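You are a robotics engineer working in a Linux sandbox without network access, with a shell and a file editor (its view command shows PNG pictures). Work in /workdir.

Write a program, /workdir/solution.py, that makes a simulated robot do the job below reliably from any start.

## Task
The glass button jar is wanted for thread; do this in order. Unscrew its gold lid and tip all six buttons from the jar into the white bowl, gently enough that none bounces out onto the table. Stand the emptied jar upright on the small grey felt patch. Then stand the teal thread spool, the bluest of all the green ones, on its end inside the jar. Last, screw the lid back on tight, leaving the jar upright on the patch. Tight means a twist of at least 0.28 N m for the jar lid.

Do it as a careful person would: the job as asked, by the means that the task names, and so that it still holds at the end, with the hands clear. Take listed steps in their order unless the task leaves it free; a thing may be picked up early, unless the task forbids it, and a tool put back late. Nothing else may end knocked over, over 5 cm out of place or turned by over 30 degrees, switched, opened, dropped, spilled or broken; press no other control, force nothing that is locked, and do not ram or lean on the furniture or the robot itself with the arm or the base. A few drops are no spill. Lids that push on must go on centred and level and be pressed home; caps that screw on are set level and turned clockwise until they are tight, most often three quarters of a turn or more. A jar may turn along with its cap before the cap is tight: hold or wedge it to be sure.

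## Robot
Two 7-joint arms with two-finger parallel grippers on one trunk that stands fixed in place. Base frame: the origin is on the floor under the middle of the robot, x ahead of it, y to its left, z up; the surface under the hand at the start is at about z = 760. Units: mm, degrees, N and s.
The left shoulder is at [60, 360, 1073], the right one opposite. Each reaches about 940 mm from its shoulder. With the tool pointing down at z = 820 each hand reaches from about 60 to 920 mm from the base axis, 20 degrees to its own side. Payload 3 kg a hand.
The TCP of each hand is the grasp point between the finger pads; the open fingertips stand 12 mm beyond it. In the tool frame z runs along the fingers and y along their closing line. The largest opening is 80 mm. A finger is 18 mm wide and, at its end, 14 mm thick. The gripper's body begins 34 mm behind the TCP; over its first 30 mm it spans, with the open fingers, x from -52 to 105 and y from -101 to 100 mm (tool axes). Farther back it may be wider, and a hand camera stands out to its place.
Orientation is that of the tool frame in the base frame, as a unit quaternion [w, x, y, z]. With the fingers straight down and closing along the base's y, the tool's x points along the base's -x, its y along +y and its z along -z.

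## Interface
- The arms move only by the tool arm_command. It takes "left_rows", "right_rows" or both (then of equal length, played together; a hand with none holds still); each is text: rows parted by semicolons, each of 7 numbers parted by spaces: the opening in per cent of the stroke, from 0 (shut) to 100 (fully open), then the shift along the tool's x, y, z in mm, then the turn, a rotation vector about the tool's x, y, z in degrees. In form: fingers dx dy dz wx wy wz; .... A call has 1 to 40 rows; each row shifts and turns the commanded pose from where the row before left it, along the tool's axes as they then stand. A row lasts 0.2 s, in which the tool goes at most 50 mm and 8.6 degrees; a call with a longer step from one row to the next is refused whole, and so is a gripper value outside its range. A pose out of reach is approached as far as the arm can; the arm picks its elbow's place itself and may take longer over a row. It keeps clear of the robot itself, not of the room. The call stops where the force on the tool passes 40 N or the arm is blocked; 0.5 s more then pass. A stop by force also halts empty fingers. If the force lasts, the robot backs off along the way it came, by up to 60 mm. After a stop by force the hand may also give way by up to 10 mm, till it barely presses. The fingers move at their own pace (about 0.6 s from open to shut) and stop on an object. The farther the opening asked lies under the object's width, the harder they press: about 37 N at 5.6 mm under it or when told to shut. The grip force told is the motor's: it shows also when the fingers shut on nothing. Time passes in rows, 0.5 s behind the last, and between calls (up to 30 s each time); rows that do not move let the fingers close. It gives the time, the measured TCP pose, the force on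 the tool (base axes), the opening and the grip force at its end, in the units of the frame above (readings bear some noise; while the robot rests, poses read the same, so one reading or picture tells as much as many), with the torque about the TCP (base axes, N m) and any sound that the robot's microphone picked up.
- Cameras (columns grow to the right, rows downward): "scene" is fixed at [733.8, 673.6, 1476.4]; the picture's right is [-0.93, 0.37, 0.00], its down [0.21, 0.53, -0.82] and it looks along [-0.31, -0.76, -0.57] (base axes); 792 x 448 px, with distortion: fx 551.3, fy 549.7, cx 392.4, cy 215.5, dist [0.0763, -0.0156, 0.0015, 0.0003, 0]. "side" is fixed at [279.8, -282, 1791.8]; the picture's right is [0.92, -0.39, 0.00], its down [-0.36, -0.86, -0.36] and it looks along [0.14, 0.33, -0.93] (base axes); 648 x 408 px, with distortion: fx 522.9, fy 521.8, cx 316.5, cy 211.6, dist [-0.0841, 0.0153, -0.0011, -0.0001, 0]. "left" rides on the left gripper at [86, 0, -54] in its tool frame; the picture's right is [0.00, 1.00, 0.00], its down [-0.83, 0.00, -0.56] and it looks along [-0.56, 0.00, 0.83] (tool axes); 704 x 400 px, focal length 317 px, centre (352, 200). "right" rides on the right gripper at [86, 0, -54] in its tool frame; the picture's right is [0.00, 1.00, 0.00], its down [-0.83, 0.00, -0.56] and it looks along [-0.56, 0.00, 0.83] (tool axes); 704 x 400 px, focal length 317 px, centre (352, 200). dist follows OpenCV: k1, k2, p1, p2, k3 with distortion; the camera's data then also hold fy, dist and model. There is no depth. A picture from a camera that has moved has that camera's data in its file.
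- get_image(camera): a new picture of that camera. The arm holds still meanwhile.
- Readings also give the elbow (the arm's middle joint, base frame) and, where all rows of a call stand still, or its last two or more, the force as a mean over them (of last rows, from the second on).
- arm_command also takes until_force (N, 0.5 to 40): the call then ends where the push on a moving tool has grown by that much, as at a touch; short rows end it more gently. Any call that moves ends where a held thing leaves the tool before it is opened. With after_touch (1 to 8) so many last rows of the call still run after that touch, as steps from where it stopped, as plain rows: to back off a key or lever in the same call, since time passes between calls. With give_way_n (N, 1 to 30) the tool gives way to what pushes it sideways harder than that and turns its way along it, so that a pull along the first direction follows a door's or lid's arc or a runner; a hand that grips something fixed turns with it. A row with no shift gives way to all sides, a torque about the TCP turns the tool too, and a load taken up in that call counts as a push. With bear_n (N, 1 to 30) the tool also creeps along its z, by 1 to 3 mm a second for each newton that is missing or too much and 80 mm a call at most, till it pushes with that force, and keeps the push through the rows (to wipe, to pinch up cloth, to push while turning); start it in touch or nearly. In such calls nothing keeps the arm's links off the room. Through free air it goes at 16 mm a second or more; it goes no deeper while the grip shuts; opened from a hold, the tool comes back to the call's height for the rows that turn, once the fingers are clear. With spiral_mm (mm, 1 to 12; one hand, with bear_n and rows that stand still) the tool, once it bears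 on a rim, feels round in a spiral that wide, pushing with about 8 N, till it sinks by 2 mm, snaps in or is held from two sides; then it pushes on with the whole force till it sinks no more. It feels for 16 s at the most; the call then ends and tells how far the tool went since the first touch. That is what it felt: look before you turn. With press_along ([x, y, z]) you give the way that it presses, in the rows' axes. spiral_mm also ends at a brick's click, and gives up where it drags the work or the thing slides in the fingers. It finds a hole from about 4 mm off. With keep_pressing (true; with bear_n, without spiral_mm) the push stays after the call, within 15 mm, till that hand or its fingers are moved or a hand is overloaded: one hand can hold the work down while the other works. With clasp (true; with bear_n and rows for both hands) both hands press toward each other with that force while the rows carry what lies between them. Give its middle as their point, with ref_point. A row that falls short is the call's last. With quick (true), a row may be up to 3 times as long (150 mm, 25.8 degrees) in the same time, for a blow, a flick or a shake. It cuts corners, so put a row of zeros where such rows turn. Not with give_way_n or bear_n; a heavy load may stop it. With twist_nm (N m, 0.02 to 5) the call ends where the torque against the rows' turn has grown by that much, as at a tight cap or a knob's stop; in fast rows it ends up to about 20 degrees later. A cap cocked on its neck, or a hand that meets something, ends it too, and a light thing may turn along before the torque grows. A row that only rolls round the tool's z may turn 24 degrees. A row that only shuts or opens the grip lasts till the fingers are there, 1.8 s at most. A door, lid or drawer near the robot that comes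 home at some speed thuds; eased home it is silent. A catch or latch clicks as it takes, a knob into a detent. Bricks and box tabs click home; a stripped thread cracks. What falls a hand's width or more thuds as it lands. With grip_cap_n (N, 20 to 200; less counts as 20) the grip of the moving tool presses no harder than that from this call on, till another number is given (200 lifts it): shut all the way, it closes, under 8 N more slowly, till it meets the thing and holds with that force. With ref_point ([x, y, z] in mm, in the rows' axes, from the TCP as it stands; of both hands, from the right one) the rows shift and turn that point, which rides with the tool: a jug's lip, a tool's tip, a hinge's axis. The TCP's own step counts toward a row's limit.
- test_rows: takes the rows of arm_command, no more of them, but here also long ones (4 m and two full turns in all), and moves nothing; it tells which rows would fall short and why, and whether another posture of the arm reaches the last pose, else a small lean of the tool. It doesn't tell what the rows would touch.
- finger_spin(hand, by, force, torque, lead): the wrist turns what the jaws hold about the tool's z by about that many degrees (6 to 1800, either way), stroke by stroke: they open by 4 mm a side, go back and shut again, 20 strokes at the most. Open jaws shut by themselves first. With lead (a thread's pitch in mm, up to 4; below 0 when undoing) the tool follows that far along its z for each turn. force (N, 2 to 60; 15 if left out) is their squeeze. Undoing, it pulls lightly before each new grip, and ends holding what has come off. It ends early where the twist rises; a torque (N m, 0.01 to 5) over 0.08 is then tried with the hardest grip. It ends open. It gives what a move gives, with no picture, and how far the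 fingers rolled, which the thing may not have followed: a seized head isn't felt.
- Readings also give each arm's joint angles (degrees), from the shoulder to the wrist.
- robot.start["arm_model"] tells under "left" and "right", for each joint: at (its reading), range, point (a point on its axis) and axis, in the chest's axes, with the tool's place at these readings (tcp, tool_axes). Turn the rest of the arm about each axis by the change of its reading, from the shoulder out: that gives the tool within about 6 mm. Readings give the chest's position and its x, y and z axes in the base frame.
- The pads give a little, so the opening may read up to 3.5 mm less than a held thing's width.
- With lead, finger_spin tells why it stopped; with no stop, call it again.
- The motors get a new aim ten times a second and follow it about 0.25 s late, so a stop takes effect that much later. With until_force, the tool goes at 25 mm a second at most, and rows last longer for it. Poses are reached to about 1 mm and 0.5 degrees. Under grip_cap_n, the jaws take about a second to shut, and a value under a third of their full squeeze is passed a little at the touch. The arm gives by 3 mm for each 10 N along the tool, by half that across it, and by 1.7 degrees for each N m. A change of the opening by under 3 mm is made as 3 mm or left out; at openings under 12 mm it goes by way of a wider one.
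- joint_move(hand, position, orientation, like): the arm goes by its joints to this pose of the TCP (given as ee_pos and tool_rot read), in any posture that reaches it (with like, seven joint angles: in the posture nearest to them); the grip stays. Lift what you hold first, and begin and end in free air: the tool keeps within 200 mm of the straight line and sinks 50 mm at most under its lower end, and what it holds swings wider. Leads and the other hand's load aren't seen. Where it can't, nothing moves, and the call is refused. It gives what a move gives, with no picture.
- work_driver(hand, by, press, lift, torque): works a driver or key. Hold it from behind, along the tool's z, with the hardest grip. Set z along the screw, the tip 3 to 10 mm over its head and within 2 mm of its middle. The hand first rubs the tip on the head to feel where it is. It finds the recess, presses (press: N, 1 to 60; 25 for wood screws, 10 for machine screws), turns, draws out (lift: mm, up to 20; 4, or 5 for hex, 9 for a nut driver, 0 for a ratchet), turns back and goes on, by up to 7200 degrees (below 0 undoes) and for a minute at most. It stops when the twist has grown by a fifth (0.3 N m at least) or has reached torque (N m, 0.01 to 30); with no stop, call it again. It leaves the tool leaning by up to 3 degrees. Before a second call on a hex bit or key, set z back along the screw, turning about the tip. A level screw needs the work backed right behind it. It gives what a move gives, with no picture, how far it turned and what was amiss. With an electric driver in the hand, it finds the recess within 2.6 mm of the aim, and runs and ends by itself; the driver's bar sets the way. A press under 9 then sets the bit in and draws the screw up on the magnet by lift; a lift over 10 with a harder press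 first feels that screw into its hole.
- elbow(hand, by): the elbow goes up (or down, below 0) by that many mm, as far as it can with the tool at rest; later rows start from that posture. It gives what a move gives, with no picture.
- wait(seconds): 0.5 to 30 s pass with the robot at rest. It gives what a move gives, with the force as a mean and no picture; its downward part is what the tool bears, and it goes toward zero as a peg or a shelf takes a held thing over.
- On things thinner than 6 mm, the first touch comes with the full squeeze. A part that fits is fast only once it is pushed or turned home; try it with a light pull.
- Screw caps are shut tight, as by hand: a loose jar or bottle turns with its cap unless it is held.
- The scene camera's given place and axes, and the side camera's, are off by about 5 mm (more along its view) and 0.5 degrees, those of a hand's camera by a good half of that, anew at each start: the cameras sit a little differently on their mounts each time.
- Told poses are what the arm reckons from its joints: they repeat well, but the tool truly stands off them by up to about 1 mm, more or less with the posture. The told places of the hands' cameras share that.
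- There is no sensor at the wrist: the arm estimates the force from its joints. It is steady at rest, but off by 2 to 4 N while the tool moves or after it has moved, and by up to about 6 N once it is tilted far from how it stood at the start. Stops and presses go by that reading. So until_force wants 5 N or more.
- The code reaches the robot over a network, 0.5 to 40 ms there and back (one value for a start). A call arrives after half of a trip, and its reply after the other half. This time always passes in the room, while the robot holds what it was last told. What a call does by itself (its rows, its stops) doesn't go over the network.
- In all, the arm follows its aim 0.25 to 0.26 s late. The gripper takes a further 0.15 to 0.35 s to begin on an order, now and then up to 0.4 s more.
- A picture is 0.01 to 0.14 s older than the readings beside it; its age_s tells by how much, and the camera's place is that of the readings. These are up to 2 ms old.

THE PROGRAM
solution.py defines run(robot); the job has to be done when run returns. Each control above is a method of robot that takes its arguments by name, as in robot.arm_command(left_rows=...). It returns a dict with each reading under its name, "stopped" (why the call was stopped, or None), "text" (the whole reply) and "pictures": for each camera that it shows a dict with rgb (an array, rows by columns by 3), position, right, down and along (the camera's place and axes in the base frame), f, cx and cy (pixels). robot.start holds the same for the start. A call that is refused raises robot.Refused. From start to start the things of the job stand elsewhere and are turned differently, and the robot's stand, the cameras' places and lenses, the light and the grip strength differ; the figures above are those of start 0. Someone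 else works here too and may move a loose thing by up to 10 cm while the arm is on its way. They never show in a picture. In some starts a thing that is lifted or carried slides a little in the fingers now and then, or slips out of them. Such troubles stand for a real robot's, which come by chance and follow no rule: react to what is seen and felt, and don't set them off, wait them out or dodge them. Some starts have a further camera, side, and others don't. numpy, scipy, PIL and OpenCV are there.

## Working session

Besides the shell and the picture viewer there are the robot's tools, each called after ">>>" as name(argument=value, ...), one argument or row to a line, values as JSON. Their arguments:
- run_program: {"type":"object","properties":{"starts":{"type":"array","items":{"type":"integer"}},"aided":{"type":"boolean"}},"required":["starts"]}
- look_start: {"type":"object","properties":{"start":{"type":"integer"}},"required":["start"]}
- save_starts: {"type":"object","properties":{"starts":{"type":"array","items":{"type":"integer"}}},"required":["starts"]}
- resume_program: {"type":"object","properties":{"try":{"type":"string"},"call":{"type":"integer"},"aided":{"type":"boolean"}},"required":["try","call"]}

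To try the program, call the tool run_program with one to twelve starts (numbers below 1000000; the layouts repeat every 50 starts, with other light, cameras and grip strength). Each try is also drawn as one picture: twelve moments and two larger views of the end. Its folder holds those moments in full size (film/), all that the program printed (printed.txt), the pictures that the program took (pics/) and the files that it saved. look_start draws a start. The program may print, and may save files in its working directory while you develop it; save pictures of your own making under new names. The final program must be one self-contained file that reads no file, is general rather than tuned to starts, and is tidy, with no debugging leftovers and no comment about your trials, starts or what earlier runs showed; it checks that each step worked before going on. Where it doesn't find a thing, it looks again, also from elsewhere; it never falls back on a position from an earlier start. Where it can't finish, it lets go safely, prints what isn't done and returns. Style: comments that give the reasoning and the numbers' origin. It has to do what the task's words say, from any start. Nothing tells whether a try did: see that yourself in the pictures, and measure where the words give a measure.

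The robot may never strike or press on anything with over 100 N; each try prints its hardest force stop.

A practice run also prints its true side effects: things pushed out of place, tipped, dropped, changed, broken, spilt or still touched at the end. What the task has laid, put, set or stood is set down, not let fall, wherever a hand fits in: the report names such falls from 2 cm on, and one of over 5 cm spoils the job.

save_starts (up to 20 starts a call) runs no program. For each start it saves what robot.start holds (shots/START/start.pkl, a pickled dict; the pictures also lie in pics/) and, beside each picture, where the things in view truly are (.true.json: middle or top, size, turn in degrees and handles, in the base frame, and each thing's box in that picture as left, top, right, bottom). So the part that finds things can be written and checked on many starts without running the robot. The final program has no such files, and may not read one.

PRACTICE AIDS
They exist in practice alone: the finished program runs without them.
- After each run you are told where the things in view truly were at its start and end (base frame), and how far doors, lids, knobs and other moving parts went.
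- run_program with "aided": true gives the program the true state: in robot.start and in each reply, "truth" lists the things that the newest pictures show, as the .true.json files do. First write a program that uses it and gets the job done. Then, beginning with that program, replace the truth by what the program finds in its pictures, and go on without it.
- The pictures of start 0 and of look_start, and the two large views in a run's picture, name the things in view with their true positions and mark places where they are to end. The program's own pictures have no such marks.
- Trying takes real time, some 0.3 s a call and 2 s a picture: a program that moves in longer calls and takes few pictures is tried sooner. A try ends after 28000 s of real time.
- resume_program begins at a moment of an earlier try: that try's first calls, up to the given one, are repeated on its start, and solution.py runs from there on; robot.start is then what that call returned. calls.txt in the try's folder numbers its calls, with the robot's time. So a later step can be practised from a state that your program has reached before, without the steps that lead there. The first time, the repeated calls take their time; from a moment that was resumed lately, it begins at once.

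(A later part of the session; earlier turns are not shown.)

>>> run_program(
  starts=[5,10,15,20,25,30,35,2,3,4],
  aided=true,
)

```text
start 5: the program ran to its end; ended at 454 s after 310 calls; force stops 0; side effects: none; picture: runs/039_start5/film.png
truly, at the start (base frame, mm): button jar middle [519.0, -11.0, 809.0], turned 168.0 degrees; damping bowl middle [385.0, -235.0, 786.0], turned 14.0 degrees; button middle [505.0, -8.0, 766.0], turned 168.0 degrees; button middle [523.0, -24.0, 766.0], turned -152.0 degrees; button middle [528.0, -1.0, 766.0], turned -112.0 degrees; button middle [510.0, -21.0, 769.0], turned -72.0 degrees; button middle [533.0, -14.0, 769.0], turned -32.0 degrees; button middle [515.0, 2.0, 769.0], turned 8.0 degrees; felt patch middle [338.0, 270.0, 761.0], turned 176.0 degrees; thread spool middle [758.0, 89.0, 778.0], turned 31.0 degrees; snap press lever middle [762.0, -260.0, 1070.0], turned to -0.0 degrees (shut 0.0, open 32.0); press ram middle [822.0, -260.0, 922.0], slid to -0.0 (shut 0.0, open 39.0); jar lid middle [519.0, -11.0, 854.0], turned 168.0 degrees; sticky tape roll middle [692.0, -333.0, 805.0], turned -8.0 degrees; snap fastener middle [691.0, -193.0, 766.0], turned -90.0 degrees; snap fastener middle [698.0, -151.0, 766.0], turned -90.0 degrees
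truly, at the end (base frame, mm): button jar middle [339.0, 266.0, 812.0], turned -167.0 degrees; damping bowl middle [385.0, -235.0, 786.0], turned 14.0 degrees; button middle [374.0, -219.0, 771.0], turned 43.0 degrees; button middle [366.0, -240.0, 769.0], turned -73.0 degrees; button middle [396.0, -222.0, 769.0], turned 19.0 degrees; button middle [376.0, -252.0, 771.0], turned -122.0 degrees; button middle [411.0, -238.0, 773.0], turned -136.0 degrees; button middle [369.0, -251.0, 776.0], turned -3.0 degrees; felt patch middle [336.0, 272.0, 761.0], turned 177.0 degrees; thread spool middle [340.0, 266.0, 795.0], turned 174.0 degrees; jar lid middle [339.0, 266.0, 857.0], turned -25.0 degrees; stitch length dial middle [644.0, 601.0, 978.0], turned to -20.0 degrees (shut -60.0, open 60.0); bobbin winder shaft middle [695.0, 590.0, 1039.0], turned to 0.0 degrees (shut 0.0, open 360.0); bobbin winder lever middle [687.0, 642.0, 1043.0], slid to 0.0 (shut 0.0, open 20.0); stitch pattern dial middle [644.0, 601.0, 895.0], turned to -60.0 degrees (shut -60.0, open 60.0); handwheel middle [705.0, 531.0, 975.0], turned to -0.0 degrees (shut 0.0, open 360.0)
truly, parts that move: snap press lever turns from 0 (shut) to 32 (open) degrees: -0 at the start, -0 to -0 on the way, -0 at the end; press ram slides from 0 (shut) to 39 (open) mm: -0 at the start, -0 to -0 on the way, -0 at the end; stitch length dial turns from -60 (shut) to 60 (open) degrees: -20 at the start, -20 to -20 on the way, -20 at the end; handwheel turns from 0 (shut) to 360 (open) degrees: -0 at the start, -0 to -0 on the way, -0 at the end; bobbin winder shaft turns from 0 (shut) to 360 (open) degrees: 0 at the start, 0 to 0 on the way, 0 at the end; lint roller drum turns from 0 (shut) to 360 (open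) degrees: 0 at the start, 0 to 0 on the way, 0 at the end; stitch pattern dial turns from -60 (shut) to 60 (open) degrees: -60 at the start, -60 to -60 on the way, -60 at the end; bobbin winder lever slides from 0 (shut) to 20 (open) mm: 0 at the start, 0 to 0 on the way, 0 at the end
The lid is tightened to about 0.55 N m.
Done.

start 10: the program ran to its end; ended at 466 s after 324 calls; force stops 0; side effects: none; picture: runs/039_start10/film.png
truly, at the start (base frame, mm): button jar middle [267.0, 134.0, 809.0], turned 86.0 degrees; damping bowl middle [401.0, 80.0, 786.0], turned -164.0 degrees; button middle [278.0, 126.0, 766.0], turned 166.0 degrees; button middle [255.0, 142.0, 769.0], turned -154.0 degrees; button middle [266.0, 120.0, 769.0], turned -114.0 degrees; felt patch middle [376.0, 470.0, 761.0], turned -143.0 degrees; thread spool middle [758.0, 189.0, 778.0], turned 31.0 degrees; snap press lever middle [762.0, -160.0, 1070.0], turned to -0.0 degrees (shut 0.0, open 32.0); jar lid middle [267.0, 134.0, 854.0], turned 86.0 degrees; leaf green thread spool middle [640.0, 119.0, 777.0], turned 33.0 degrees; press ram middle [822.0, -160.0, 922.0], slid to -0.0 (shut 0.0, open 39.0); moss green thread spool middle [568.0, 328.0, 775.0], turned 34.0 degrees; lint roller middle [619.0, 446.0, 785.0], turned 1.0 degrees; taped bottle green thread spool middle [609.0, 166.0, 777.0], turned 34.0 degrees; snap fastener middle [698.0, -51.0, 766.0], turned -90.0 degrees; forest green thread spool middle [596.0, 345.0, 775.0], turned 33.0 degrees
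truly, at the end (base frame, mm): button jar middle [378.0, 468.0, 812.0], turned 131.0 degrees; damping bowl middle [401.0, 80.0, 786.0], turned -164.0 degrees; button middle [387.0, 73.0, 772.0], turned 174.0 degrees; button middle [423.0, 66.0, 773.0], turned -136.0 degrees; button middle [403.0, 75.0, 772.0], turned -113.0 degrees; button middle [406.0, 97.0, 769.0], turned -173.0 degrees; button middle [403.0, 57.0, 773.0], turned -14.0 degrees; felt patch middle [377.0, 471.0, 761.0], turned -143.0 degrees; thread spool middle [381.0, 470.0, 795.0], turned -155.0 degrees; jar lid middle [378.0, 468.0, 857.0], turned 16.0 degrees; stitch length dial middle [644.0, 701.0, 978.0], turned to -20.0 degrees (shut -60.0, open 60.0)
truly, parts that move: snap press lever turns from 0 (shut) to 32 (open) degrees: -0 at the start, -0 to -0 on the way, -0 at the end; press ram slides from 0 (shut) to 39 (open) mm: -0 at the start, -0 to -0 on the way, -0 at the end; lint roller drum turns from 0 (shut) to 360 (open) degrees: 0 at the start, 0 to 0 on the way, 0 at the end; stitch length dial turns from -60 (shut) to 60 (open) degrees: -20 at the start, -20 to -20 on the way, -20 at the end; handwheel turns from 0 (shut) to 360 (open) degrees: -0 at the start, -0 to -0 on the way, -0 at the end; bobbin winder shaft turns from 0 (shut) to 360 (open) degrees: 0 at the start, 0 to 0 on the way, 0 at the end; bobbin winder lever slides from 0 (shut) to 20 (open) mm: 0 at the start, 0 to 0 on the way, 0 at the end; power switch slides from 0 (shut) to 22 (open) mm: 0 at the start, 0 to 0 on the way, 0 at the end
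The lid is tightened to about 0.73 N m.
Done.

start 15: the program ran to its end; ended at 460 s after 333 calls; force stops 0; side effects: none; picture: runs/039_start15/film.png
truly, at the start (base frame, mm): button jar middle [338.0, -183.0, 809.0], turned 40.0 degrees; damping bowl middle [467.0, -358.0, 786.0], turned -75.0 degrees; button middle [349.0, -174.0, 766.0], turned 40.0 degrees; button middle [325.0, -178.0, 766.0], turned 80.0 degrees; button middle [340.0, -197.0, 766.0], turned 120.0 degrees; button middle [336.0, -169.0, 769.0], turned 160.0 degrees; button middle [327.0, -192.0, 769.0], turned -160.0 degrees; button middle [351.0, -188.0, 769.0], turned -120.0 degrees; felt patch middle [483.0, 88.0, 761.0], turned 163.0 degrees; thread spool middle [808.0, 89.0, 778.0], turned 31.0 degrees; jar lid middle [338.0, -183.0, 854.0], turned 40.0 degrees; snap press lever middle [812.0, -260.0, 1070.0], turned to -0.0 degrees (shut 0.0, open 32.0); tailors chalk middle [602.0, -319.0, 763.0], turned -70.0 degrees
truly, at the end (base frame, mm): button jar middle [484.0, 91.0, 812.0], turned 60.0 degrees; damping bowl middle [467.0, -358.0, 786.0], turned -75.0 degrees; button middle [477.0, -341.0, 775.0], turned -4.0 degrees; button middle [456.0, -379.0, 772.0], turned -70.0 degrees; button middle [468.0, -352.0, 772.0], turned -44.0 degrees; button middle [481.0, -371.0, 769.0], turned 148.0 degrees; button middle [463.0, -359.0, 769.0], turned -150.0 degrees; button middle [471.0, -339.0, 769.0], turned 55.0 degrees; felt patch middle [484.0, 89.0, 761.0], turned 163.0 degrees; thread spool middle [486.0, 90.0, 795.0], turned -176.0 degrees; stitch length dial middle [694.0, 601.0, 978.0], turned to -20.0 degrees (shut -60.0, open 60.0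)
truly, parts that move: snap press lever turns from 0 (shut) to 32 (open) degrees: -0 at the start, -0 to -0 on the way, -0 at the end; handwheel turns from 0 (shut) to 360 (open) degrees: -0 at the start, -0 to -0 on the way, -0 at the end; stitch length dial turns from -60 (shut) to 60 (open) degrees: -20 at the start, -20 to -20 on the way, -20 at the end; bobbin winder shaft turns from 0 (shut) to 360 (open) degrees: 0 at the start, 0 to 0 on the way, 0 at the end; lint roller drum turns from 0 (shut) to 360 (open) degrees: 0 at the start, 0 to 0 on the way, 0 at the end; stitch pattern dial turns from -60 (shut) to 60 (open) degrees: -60 at the start, -60 to -60 on the way, -60 at the end; bobbin winder lever slides from 0 (shut) to 20 (open) mm: 0 at the start, 0 to 0 on the way, 0 at the end; power switch slides from 0 (shut) to 22 (open) mm: 0 at the start, 0 to 0 on the way, 0 at the end
While standing the spool in the jar: the spool slipped
The lid is tightened to about 0.54 N m.
Done.

start 20: the program ran to its end; ended at 496 s after 351 calls; force stops 0; side effects: none; picture: runs/039_start20/film.png
truly, at the start (base frame, mm): button jar middle [385.0, 275.0, 809.0], turned -82.0 degrees; damping bowl middle [306.0, -10.0, 786.0], turned 39.0 degrees; button middle [396.0, 283.0, 766.0], turned -42.0 degrees; button middle [372.0, 280.0, 766.0], turned -2.0 degrees; button middle [398.0, 270.0, 769.0], turned 38.0 degrees; button middle [383.0, 289.0, 769.0], turned 78.0 degrees; button middle [374.0, 266.0, 769.0], turned 118.0 degrees; felt patch middle [357.0, 172.0, 761.0], turned -137.0 degrees; thread spool middle [758.0, 139.0, 778.0], turned 31.0 degrees; jar lid middle [385.0, 275.0, 854.0], turned -82.0 degrees; snap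 press lever middle [762.0, -210.0, 1070.0], turned to -0.0 degrees (shut 0.0, open 32.0); taped bottle green thread spool middle [609.0, 116.0, 777.0], turned 34.0 degrees; leaf green thread spool middle [640.0, 69.0, 777.0], turned 33.0 degrees; taped bottle green thread spool middle [636.0, 136.0, 777.0], turned 34.0 degrees; forest green thread spool middle [601.0, 194.0, 775.0], turned 33.0 degrees; taped jade green thread spool middle [664.0, 156.0, 777.0], turned 34.0 degrees
truly, at the end (base frame, mm): button jar middle [356.0, 173.0, 812.0], turned -108.0 degrees; damping bowl middle [306.0, -10.0, 786.0], turned 39.0 degrees; button middle [308.0, -18.0, 769.0], turned 29.0 degrees; button middle [297.0, -28.0, 772.0], turned 62.0 degrees; button middle [291.0, -6.0, 772.0], turned -53.0 degrees; button middle [321.0, -22.0, 772.0], turned -173.0 degrees; button middle [321.0, 1.0, 769.0], turned -86.0 degrees; button middle [289.0, -6.0, 769.0], turned -60.0 degrees; felt patch middle [356.0, 174.0, 761.0], turned -137.0 degrees; thread spool middle [357.0, 172.0, 795.0], turned 151.0 degrees; stitch length dial middle [644.0, 651.0, 978.0], turned to -20.0 degrees (shut -60.0, open 60.0); bobbin winder shaft middle [695.0, 640.0, 1039.0], turned to 0.0 degrees (shut 0.0, open 360.0); jar lid middle [356.0, 173.0, 857.0], turned -9.0 degrees; bobbin winder lever middle [687.0, 692.0, 1043.0], slid to 0.0 (shut 0.0, open 20.0); handwheel middle [705.0, 581.0, 975.0], turned to -0.0 degrees (shut 0.0, open 360.0)
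truly, parts that move: snap press lever turns from 0 (shut) to 32 (open) degrees: -0 at the start, -0 to -0 on the way, -0 at the end; handwheel turns from 0 (shut) to 360 (open) degrees: -0 at the start, -0 to -0 on the way, -0 at the end; press ram slides from 0 (shut) to 39 (open) mm: -0 at the start, -0 to -0 on the way, -0 at the end; stitch length dial turns from -60 (shut) to 60 (open) degrees: -20 at the start, -20 to -20 on the way, -20 at the end; bobbin winder shaft turns from 0 (shut) to 360 (open) degrees: 0 at the start, 0 to 0 on the way, 0 at the end; bobbin winder lever slides from 0 (shut) to 20 (open) mm: 0 at the start, 0 to 0 on the way, 0 at the end; lint roller drum turns from 0 (shut) to 360 (open) degrees: 0 at the start, 0 to 0 on the way, 0 at the end; stitch pattern dial turns from -60 (shut) to 60 (open) degrees: -60 at the start, -60 to -60 on the way, -60 at the end
While screwing the lid on: the left arm was stopped: stopped (left hand): the held thing left the tool; the commanded pose is now the measured one
The lid is tightened to about 0.54 N m.
Done.

start 25: the program ran to its end; ended at 568 s after 402 calls; force stops 0; side effects: none; picture: runs/039_start25/film.png
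truly, at the start (base frame, mm): button jar middle [282.0, -114.0, 809.0], turned 142.0 degrees; damping bowl middle [388.0, -323.0, 786.0], turned -27.0 degrees; button middle [295.0, -109.0, 766.0], turned -138.0 degrees; button middle [293.0, -122.0, 769.0], turned -58.0 degrees; button middle [284.0, -100.0, 769.0], turned -18.0 degrees; felt patch middle [413.0, 164.0, 761.0], turned -43.0 degrees; thread spool middle [708.0, 89.0, 778.0], turned 31.0 degrees; snap press lever middle [712.0, -260.0, 1070.0], turned to -0.0 degrees (shut 0.0, open 32.0); jar lid middle [282.0, -114.0, 854.0], turned 142.0 degrees; press ram middle [772.0, -260.0, 922.0], slid to -0.0 (shut 0.0, open 39.0); forest green thread spool middle [551.0, 144.0, 775.0], turned 33.0 degrees; taped bottle green thread spool middle [559.0, 66.0, 777.0], turned 34.0 degrees; taped bottle green thread spool middle [586.0, 86.0, 777.0], turned 34.0 degrees; forest green thread spool middle [578.0, 158.0, 775.0], turned 33.0 degrees; taped jade green thread spool middle [614.0, 106.0, 777.0], turned 34.0 degrees; taped forest green thread spool middle [604.0, 176.0, 776.0], turned 33.0 degrees
truly, at the end (base frame, mm): button jar middle [409.0, 168.0, 812.0], turned 160.0 degrees; damping bowl middle [388.0, -323.0, 786.0], turned -27.0 degrees; button middle [372.0, -314.0, 769.0], turned 31.0 degrees; button middle [391.0, -337.0, 769.0], turned 119.0 degrees; button middle [412.0, -324.0, 774.0], turned -53.0 degrees; button middle [394.0, -313.0, 771.0], turned -170.0 degrees; button middle [394.0, -336.0, 772.0], turned -101.0 degrees; felt patch middle [413.0, 166.0, 761.0], turned -43.0 degrees; thread spool middle [408.0, 168.0, 795.0], turned 154.0 degrees; linen square middle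 [504.0, -623.0, 773.0], its own corners [[370.0, -502.0, 773.0], [379.0, -739.0, 774.0], [621.0, -736.0, 773.0], [614.0, -499.0, 774.0]], 100% lying open; pressing mat middle [500.0, -620.0, 766.0], turned -89.0 degrees
truly, parts that move: snap press lever turns from 0 (shut) to 32 (open) degrees: -0 at the start, -0 to -0 on the way, -0 at the end; press ram slides from 0 (shut) to 39 (open) mm: -0 at the start, -0 to -0 on the way, -0 at the end; stitch length dial turns from -60 (shut) to 60 (open) degrees: -20 at the start, -20 to -20 on the way, -20 at the end; handwheel turns from 0 (shut) to 360 (open) degrees: -0 at the start, -0 to -0 on the way, -0 at the end; bobbin winder shaft turns from 0 (shut) to 360 (open) degrees: 0 at the start, 0 to 0 on the way, 0 at the end; lint roller drum turns from 0 (shut) to 360 (open) degrees: 0 at the start, 0 to 0 on the way, 0 at the end
While unscrewing the lid: the left arm cannot get there
While unscrewing the lid: the left arm cannot get there
The lid is tightened to about 0.52 N m.
Done.

start 30: the program ran to its end; ended at 463 s after 332 calls; force stops 0; side effects: none; picture: runs/039_start30/film.png
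truly, at the start (base frame, mm): button jar middle [374.0, 83.0, 809.0], turned 156.0 degrees; damping bowl middle [429.0, -270.0, 786.0], turned -29.0 degrees; button middle [375.0, 69.0, 766.0], turned -164.0 degrees; button middle [363.0, 75.0, 769.0], turned -84.0 degrees; button middle [387.0, 77.0, 769.0], turned -44.0 degrees; button middle [373.0, 97.0, 769.0], turned -4.0 degrees; felt patch middle [454.0, 281.0, 761.0], turned 53.0 degrees; thread spool middle [808.0, 89.0, 778.0], turned 31.0 degrees; snap press lever middle [812.0, -260.0, 1070.0], turned to -0.0 degrees (shut 0.0, open 32.0); jar lid middle [374.0, 83.0, 854.0], turned 156.0 degrees; moss green thread spool middle [618.0, 228.0, 775.0], turned 34.0 degrees; forest green thread spool middle [646.0, 245.0, 775.0], turned 33.0 degrees; lint roller middle [669.0, 346.0, 785.0], turned 1.0 degrees; forest green thread spool middle [651.0, 144.0, 775.0], turned 33.0 degrees; handwheel middle [755.0, 531.0, 975.0], turned to -0.0 degrees (shut 0.0, open 360.0); forest green thread spool middle [678.0, 158.0, 775.0], turned 33.0 degrees
truly, at the end (base frame, mm): button jar middle [456.0, 279.0, 812.0], turned 149.0 degrees; damping bowl middle [429.0, -270.0, 786.0], turned -29.0 degrees; button middle [442.0, -281.0, 769.0], turned 11.0 degrees; button middle [418.0, -276.0, 769.0], turned 111.0 degrees; button middle [442.0, -258.0, 769.0], turned -119.0 degrees; button middle [410.0, -268.0, 772.0], turned 152.0 degrees; button middle [457.0, -279.0, 776.0], turned -106.0 degrees; button middle [436.0, -285.0, 772.0], turned 29.0 degrees; felt patch middle [456.0, 282.0, 761.0], turned 53.0 degrees; thread spool middle [456.0, 279.0, 795.0], turned -135.0 degrees; jar lid middle [456.0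, 279.0, 857.0], turned -46.0 degrees; stitch length dial middle [694.0, 601.0, 978.0], turned to -20.0 degrees (shut -60.0, open 60.0)
truly, parts that move: snap press lever turns from 0 (shut) to 32 (open) degrees: -0 at the start, -0 to -0 on the way, -0 at the end; handwheel turns from 0 (shut) to 360 (open) degrees: -0 at the start, -0 to -0 on the way, -0 at the end; stitch length dial turns from -60 (shut) to 60 (open) degrees: -20 at the start, -20 to -20 on the way, -20 at the end; bobbin winder shaft turns from 0 (shut) to 360 (open) degrees: 0 at the start, 0 to 0 on the way, 0 at the end; press ram slides from 0 (shut) to 39 (open) mm: -0 at the start, -0 to -0 on the way, -0 at the end; lint roller drum turns from 0 (shut) to 360 (open) degrees: 0 at the start, 0 to 0 on the way, 0 at the end
The lid is tightened to about 0.99 N m.
Done.

start 35: the program ran to its end; ended at 459 s after 319 calls; force stops 0; side effects: none; picture: runs/039_start35/film.png
truly, at the start (base frame, mm): button jar middle [385.0, -125.0, 809.0], turned -80.0 degrees; damping bowl middle [297.0, -338.0, 786.0], turned 65.0 degrees; button middle [396.0, -116.0, 766.0], turned -40.0 degrees; button middle [398.0, -130.0, 769.0], turned 40.0 degrees; button middle [383.0, -111.0, 769.0], turned 80.0 degrees; button middle [374.0, -134.0, 769.0], turned 120.0 degrees; felt patch middle [297.0, 117.0, 761.0], turned 96.0 degrees; thread spool middle [758.0, 89.0, 778.0], turned 31.0 degrees; snap press lever middle [762.0, -260.0, 1070.0], turned to -0.0 degrees (shut 0.0, open 32.0); sticky tape roll middle [692.0, -333.0, 805.0], turned -8.0 degrees; press ram middle [822.0, -260.0, 922.0], slid to -0.0 (shut 0.0, open 39.0); sponge middle [665.0, -420.0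, 776.0]; tape dispenser middle [670.0, -330.0, 787.0], turned -8.0 degrees; tailors chalk middle [552.0, -319.0, 763.0], turned -70.0 degrees; forest green thread spool middle [601.0, 144.0, 775.0], turned 33.0 degrees; taped bottle green thread spool middle [609.0, 66.0, 777.0], turned 34.0 degrees
truly, at the end (base frame, mm): button jar middle [296.0, 116.0, 812.0], turned 115.0 degrees; damping bowl middle [297.0, -338.0, 786.0], turned 65.0 degrees; button middle [276.0, -330.0, 772.0], turned 141.0 degrees; button middle [309.0, -356.0, 773.0], turned -148.0 degrees; button middle [295.0, -360.0, 772.0], turned -129.0 degrees; button middle [278.0, -347.0, 772.0], turned -132.0 degrees; button middle [298.0, -338.0, 769.0], turned -39.0 degrees; button middle [294.0, -317.0, 771.0], turned 88.0 degrees; felt patch middle [298.0, 118.0, 761.0], turned 96.0 degrees; thread spool middle [295.0, 116.0, 795.0], turned 169.0 degrees
truly, parts that move: snap press lever turns from 0 (shut) to 32 (open) degrees: -0 at the start, -0 to -0 on the way, -0 at the end; press ram slides from 0 (shut) to 39 (open) mm: -0 at the start, -0 to -0 on the way, -0 at the end; handwheel turns from 0 (shut) to 360 (open) degrees: -0 at the start, -0 to -0 on the way, -0 at the end; bobbin winder shaft turns from 0 (shut) to 360 (open) degrees: 0 at the start, 0 to 0 on the way, 0 at the end; stitch length dial turns from -60 (shut) to 60 (open) degrees: -20 at the start, -20 to -20 on the way, -20 at the end; lint roller drum turns from 0 (shut) to 360 (open) degrees: 0 at the start, 0 to 0 on the way, 0 at the end; stitch pattern dial turns from -60 (shut) to 60 (open) degrees: -60 at the start, -60 to -60 on the way, -60 at the end
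The lid is tightened to about 0.55 N m.
Done.

start 2: the program ran to its end; ended at 512 s after 364 calls; force stops 0; side effects: none; picture: runs/039_start2/film.png
truly, at the start (base frame, mm): button jar middle [370.0, -19.0, 809.0], turned 5.0 degrees; damping bowl middle [351.0, -218.0, 786.0], turned -48.0 degrees; button middle [356.0, -20.0, 769.0], turned 165.0 degrees; felt patch middle [268.0, 169.0, 761.0], turned 119.0 degrees; thread spool middle [708.0, 139.0, 778.0], turned 31.0 degrees; snap press lever middle [712.0, -210.0, 1070.0], turned to -0.0 degrees (shut 0.0, open 32.0); press ram middle [772.0, -210.0, 922.0], slid to -0.0 (shut 0.0, open 39.0); jar lid middle [370.0, -19.0, 854.0], turned 5.0 degrees; sticky tape roll middle [642.0, -283.0, 805.0], turned -8.0 degrees; tailors chalk middle [502.0, -269.0, 763.0], turned -70.0 degrees; tape dispenser middle [620.0, -280.0, 787.0], turned -8.0 degrees; taped forest green thread spool middle [604.0, 226.0, 776.0], turned 33.0 degrees; forest green thread spool middle [578.0, 208.0, 775.0], turned 33.0 degrees; taped jade green thread spool middle [630.0, 242.0, 775.0], turned 33.0 degrees; forest green thread spool middle [546.0, 295.0, 775.0], turned 33.0 degrees; snap fastener middle [641.0, -143.0, 766.0], turned -90.0 degrees
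truly, at the end (base frame, mm): button jar middle [269.0, 174.0, 812.0], turned -89.0 degrees; damping bowl middle [351.0, -218.0, 786.0], turned -48.0 degrees; button middle [367.0, -219.0, 769.0], turned -72.0 degrees; button middle [347.0, -199.0, 772.0], turned 131.0 degrees; button middle [333.0, -215.0, 769.0], turned 150.0 degrees; button middle [372.0, -197.0, 774.0], turned 0.0 degrees; button middle [354.0, -207.0, 771.0], turned 91.0 degrees; button middle [332.0, -214.0, 772.0], turned -109.0 degrees; felt patch middle [267.0, 170.0, 761.0], turned 119.0 degrees; thread spool middle [268.0, 173.0, 795.0], turned 15.0 degrees; stitch length dial middle [594.0, 651.0, 978.0], turned to -20.0 degrees (shut -60.0, open 60.0); bobbin winder shaft middle [645.0, 640.0, 1039.0], turned to 0.0 degrees (shut 0.0, open 360.0); bobbin winder lever middle [637.0, 692.0, 1043.0], slid to 0.0 (shut 0.0, open 20.0); handwheel middle [655.0, 581.0, 975.0], turned to -0.0 degrees (shut 0.0, open 360.0); stitch pattern dial middle [594.0, 651.0, 895.0], turned to -60.0 degrees (shut -60.0, open 60.0); linen square middle [504.0, -573.0, 773.0], its own corners [[370.0, -452.0, 773.0], [378.0, -689.0, 774.0], [621.0, -686.0, 773.0], [614.0, -449.0, 774.0]], 100% lying open
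truly, parts that move: snap press lever turns from 0 (shut) to 32 (open) degrees: -0 at the start, -0 to -0 on the way, -0 at the end; press ram slides from 0 (shut) to 39 (open) mm: -0 at the start, -0 to -0 on the way, -0 at the end; handwheel turns from 0 (shut) to 360 (open) degrees: -0 at the start, -0 to -0 on the way, -0 at the end; bobbin winder shaft turns from 0 (shut) to 360 (open) degrees: 0 at the start, 0 to 0 on the way, 0 at the end; lint roller drum turns from 0 (shut) to 360 (open) degrees: 0 at the start, 0 to 0 on the way, 0 at the end; stitch length dial turns from -60 (shut) to 60 (open) degrees: -20 at the start, -20 to -20 on the way, -20 at the end; stitch pattern dial turns from -60 (shut) to 60 (open) degrees: -60 at the start, -60 to -60 on the way, -60 at the end; bobbin winder lever slides from 0 (shut) to 20 (open) mm: 0 at the start, 0 to 0 on the way, 0 at the end
The lid is tightened to about 0.62 N m.
Done.

start 3: the program ran to its end; ended at 682 s after 472 calls; force stops 0; side effects: none; picture: runs/039_start3/film.png
truly, at the start (base frame, mm): button jar middle [282.0, -119.0, 809.0], turned 161.0 degrees; damping bowl middle [445.0, -102.0, 786.0], turned 37.0 degrees; button middle [269.0, -115.0, 766.0], turned 161.0 degrees; button middle [285.0, -133.0, 766.0], turned -159.0 degrees; button middle [292.0, -110.0, 766.0], turned -119.0 degrees; button middle [272.0, -128.0, 769.0], turned -79.0 degrees; button middle [295.0, -123.0, 769.0], turned -39.0 degrees; button middle [279.0, -105.0, 769.0], turned 1.0 degrees; felt patch middle [356.0, 311.0, 761.0], turned -160.0 degrees; thread spool middle [758.0, 139.0, 778.0], turned 31.0 degrees; snap press lever middle [762.0, -210.0, 1070.0], turned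 to -0.0 degrees (shut 0.0, open 32.0); forest green thread spool middle [601.0, 194.0, 775.0], turned 33.0 degrees; forest green thread spool middle [628.0, 208.0, 775.0], turned 33.0 degrees; taped forest green thread spool middle [654.0, 226.0, 776.0], turned 33.0 degrees; moss green thread spool middle [568.0, 278.0, 775.0], turned 34.0 degrees; taped bottle green thread spool middle [636.0, 136.0, 777.0], turned 34.0 degrees
truly, at the end (base frame, mm): button jar middle [353.0, 308.0, 812.0], turned 101.0 degrees; damping bowl middle [445.0, -102.0, 786.0], turned 37.0 degrees; button middle [475.0, -102.0, 776.0], turned 105.0 degrees; button middle [436.0, -84.0, 771.0], turned -139.0 degrees; button middle [462.0, -105.0, 769.0], turned 18.0 degrees; button middle [457.0, -90.0, 771.0], turned 78.0 degrees; button middle [428.0, -106.0, 772.0], turned 83.0 degrees; felt patch middle [356.0, 312.0, 761.0], turned -160.0 degrees; thread spool middle [352.0, 308.0, 795.0], turned 176.0 degrees; jar lid middle [353.0, 308.0, 857.0], turned -80.0 degrees; stitch length dial middle [644.0, 651.0, 978.0], turned to -20.0 degrees (shut -60.0, open 60.0); handwheel middle [705.0, 581.0, 975.0], turned to -0.0 degrees (shut 0.0, open 360.0)
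truly, parts that move: snap press lever turns from 0 (shut) to 32 (open) degrees: -0 at the start, -0 to -0 on the way, -0 at the end; press ram slides from 0 (shut) to 39 (open) mm: -0 at the start, -0 to -0 on the way, -0 at the end; handwheel turns from 0 (shut) to 360 (open) degrees: -0 at the start, -0 to -0 on the way, -0 at the end; stitch length dial turns from -60 (shut) to 60 (open) degrees: -20 at the start, -20 to -20 on the way, -20 at the end; bobbin winder shaft turns from 0 (shut) to 360 (open) degrees: 0 at the start, 0 to 0 on the way, 0 at the end; bobbin winder lever slides from 0 (shut) to 20 (open) mm: 0 at the start, 0 to 0 on the way, 0 at the end; lint roller drum turns from 0 (shut) to 360 (open) degrees: 0 at the start, 0 to 0 on the way, 0 at the end
While unscrewing the lid: the left arm cannot get there
While unscrewing the lid: the left arm cannot get there
While unscrewing the lid: the left arm cannot get there
While unscrewing the lid: the left arm cannot get there
The lid is tightened to about 0.59 N m.
Done.

start 4: the program ran to its end; ended at 440 s after 307 calls; force stops 0; side effects: none; picture: runs/039_start4/film.png
truly, at the start (base frame, mm): button jar middle [403.0, 240.0, 809.0], turned -97.0 degrees; damping bowl middle [387.0, -303.0, 786.0], turned 130.0 degrees; button middle [401.0, 226.0, 766.0], turned -97.0 degrees; button middle [416.0, 245.0, 766.0], turned -57.0 degrees; button middle [414.0, 232.0, 769.0], turned 23.0 degrees; button middle [405.0, 254.0, 769.0], turned 63.0 degrees; felt patch middle [503.0, 224.0, 761.0], turned 145.0 degrees; thread spool middle [808.0, 139.0, 778.0], turned 31.0 degrees; jar lid middle [403.0, 240.0, 854.0], turned -97.0 degrees; snap press lever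 middle [812.0, -210.0, 1070.0], turned to -0.0 degrees (shut 0.0, open 32.0); leaf green thread spool middle [690.0, 69.0, 777.0], turned 33.0 degrees; lint roller middle [669.0, 396.0, 785.0], turned 1.0 degrees; moss green thread spool middle [618.0, 278.0, 775.0], turned 34.0 degrees; handwheel middle [755.0, 581.0, 975.0], turned to -0.0 degrees (shut 0.0, open 360.0); taped bottle green thread spool middle [659.0, 116.0, 777.0], turned 34.0 degrees; forest green thread spool middle [646.0, 295.0, 775.0], turned 33.0 degrees
truly, at the end (base frame, mm): button jar middle [507.0, 225.0, 812.0], turned -112.0 degrees; damping bowl middle [387.0, -303.0, 786.0], turned 130.0 degrees; button middle [384.0, -298.0, 769.0], turned 134.0 degrees; button middle [367.0, -303.0, 774.0], turned 130.0 degrees; button middle [370.0, -294.0, 772.0], turned 48.0 degrees; button middle [395.0, -301.0, 772.0], turned 166.0 degrees; button middle [409.0, -315.0, 775.0], turned 137.0 degrees; button middle [405.0, -294.0, 773.0], turned 128.0 degrees; felt patch middle [505.0, 226.0, 761.0], turned 145.0 degrees; thread spool middle [507.0, 224.0, 795.0], turned 173.0 degrees; jar lid middle [507.0, 225.0, 857.0], turned 65.0 degrees
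truly, parts that move: snap press lever turns from 0 (shut) to 32 (open) degrees: -0 at the start, -0 to -0 on the way, -0 at the end; handwheel turns from 0 (shut) to 360 (open) degrees: -0 at the start, -0 to -0 on the way, -0 at the end; press ram slides from 0 (shut) to 39 (open) mm: -0 at the start, -0 to -0 on the way, -0 at the end; stitch length dial turns from -60 (shut) to 60 (open) degrees: -20 at the start, -20 to -20 on the way, -20 at the end; stitch pattern dial turns from -60 (shut) to 60 (open) degrees: -60 at the start, -60 to -60 on the way, -60 at the end; lint roller drum turns from 0 (shut) to 360 (open) degrees: 0 at the start, 0 to 0 on the way, 0 at the end
The lid is tightened to about 0.54 N m.
Done.
```

```bash
cd /workdir; ./st 039; wc -l src/*
```

```text
039_start10 130:thud 164:insert_spool 166:roll_spool 183:pick_spoolF 201:pick_spoolT lean 0.29 lean 0.20 | jar [378, 468, 812] t0 patch [377, 471, 761] t0 spool [381, 470, 795] t180 lid [378, 468, 857] t0
039_start15 129:thud 163:insert_spool 165:roll_spool 185!see_spool_in_hand:the spool slipped 202:insert_spool 213:pick_spoolT lean 0.03 lean 0.08 | jar [484, 91, 812] t0 patch [484, 89, 761] t0 spool [486, 90, 795] t180 lid [484, 91, 857] t0
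039_start2 128:thud 161:insert_spool 163:roll_spool 180:pick_spoolF 195:pick_spoolT lean 0.28 lean 0.05 234:shift_jar 340:shift_jar | jar [269, 174, 812] t0 patch [267, 170, 761] t0 spool [268, 173, 795] t0 lid [269, 174, 857] t0
039_start20 129:thud 161:insert_spool 164:roll_spool 182:pick_spoolF 199:pick_spoolT 205:REFUSED lean 0.17 lean 0.12 258!try_travel:the left arm was stopped: stopped (left hand): the held thing left the lean 0.08 | jar [356, 173, 812] t0 patch [356, 174, 761] t0 spool [357, 172, 795] t0 lid [356, 173, 857] t0
039_start25 84:REFUSED 84!lid_hand_over:the left arm cannot get there 115:REFUSED 115!lid_hand_over:the left arm cannot get there 127:shift_jar 208:thud 244:insert_spool 246:roll_spool 263:pick_spoolF 279:pick_spoolT lean 0.15 lean 0.12 | jar [409, 168, 812] t0 patch [413, 166, 761] t0 spool [408, 168, 795] t0 lid [409, 168, 857] t0
039_start3 83:REFUSED 83!lid_hand_over:the left arm cannot get there 114:REFUSED 114!lid_hand_over:the left arm cannot get there 126:shift_jar 161:REFUSED 161!lid_hand_over:the left arm cannot get there 192:REFUSED 192!lid_hand_over:the left arm cannot get there 204:shift_jar 284:thud 316:insert_spool 319:roll_spool 337:pick_spoolF 354:pick_spoolT lean 0.35 lean 0.23 | jar [353, 308, 812] t0 patch [356, 312, 761] t0 spool [352, 308, 795] t0 lid [353, 308, 857] t0
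039_start30 126:thud 127:thud 159:insert_spool 165:roll_spool 184:pick_spoolF 199:pick_spoolT lean 0.19 lean 0.04 | jar [456, 279, 812] t0 patch [456, 282, 761] t0 spool [456, 279, 795] t180 lid [456, 279, 857] t0
039_start35 131:thud 166:insert_spool 169:roll_spool 187:pick_spoolF 203:pick_spoolT 210:REFUSED 210:REFUSED lean 0.37 lean 0.19 | jar [296, 116, 812] t0 patch [298, 118, 761] t0 spool [295, 116, 795] t0 lid [296, 116, 857] t0
039_start4 126:thud 160:insert_spool 162:roll_spool 180:pick_spoolF 196:pick_spoolT lean 0.33 lean 0.26 | jar [507, 225, 812] t0 patch [505, 226, 761] t0 spool [507, 224, 795] t0 lid [507, 225, 857] t0
039_start5 130:thud 162:insert_spool 165:roll_spool 182:pick_spoolF 199:pick_spoolT lean 0.32 lean 0.32 | jar [339, 266, 812] t0 patch [336, 272, 761] t0 spool [340, 266, 795] t0 lid [339, 266, 857] t0
   105 src/a_geom.py
   175 src/b_arm.py
   272 src/c_hand.py
    88 src/d_shot.py
   355 src/e_see.py
  1051 src/f_job.py
  2046 total
```

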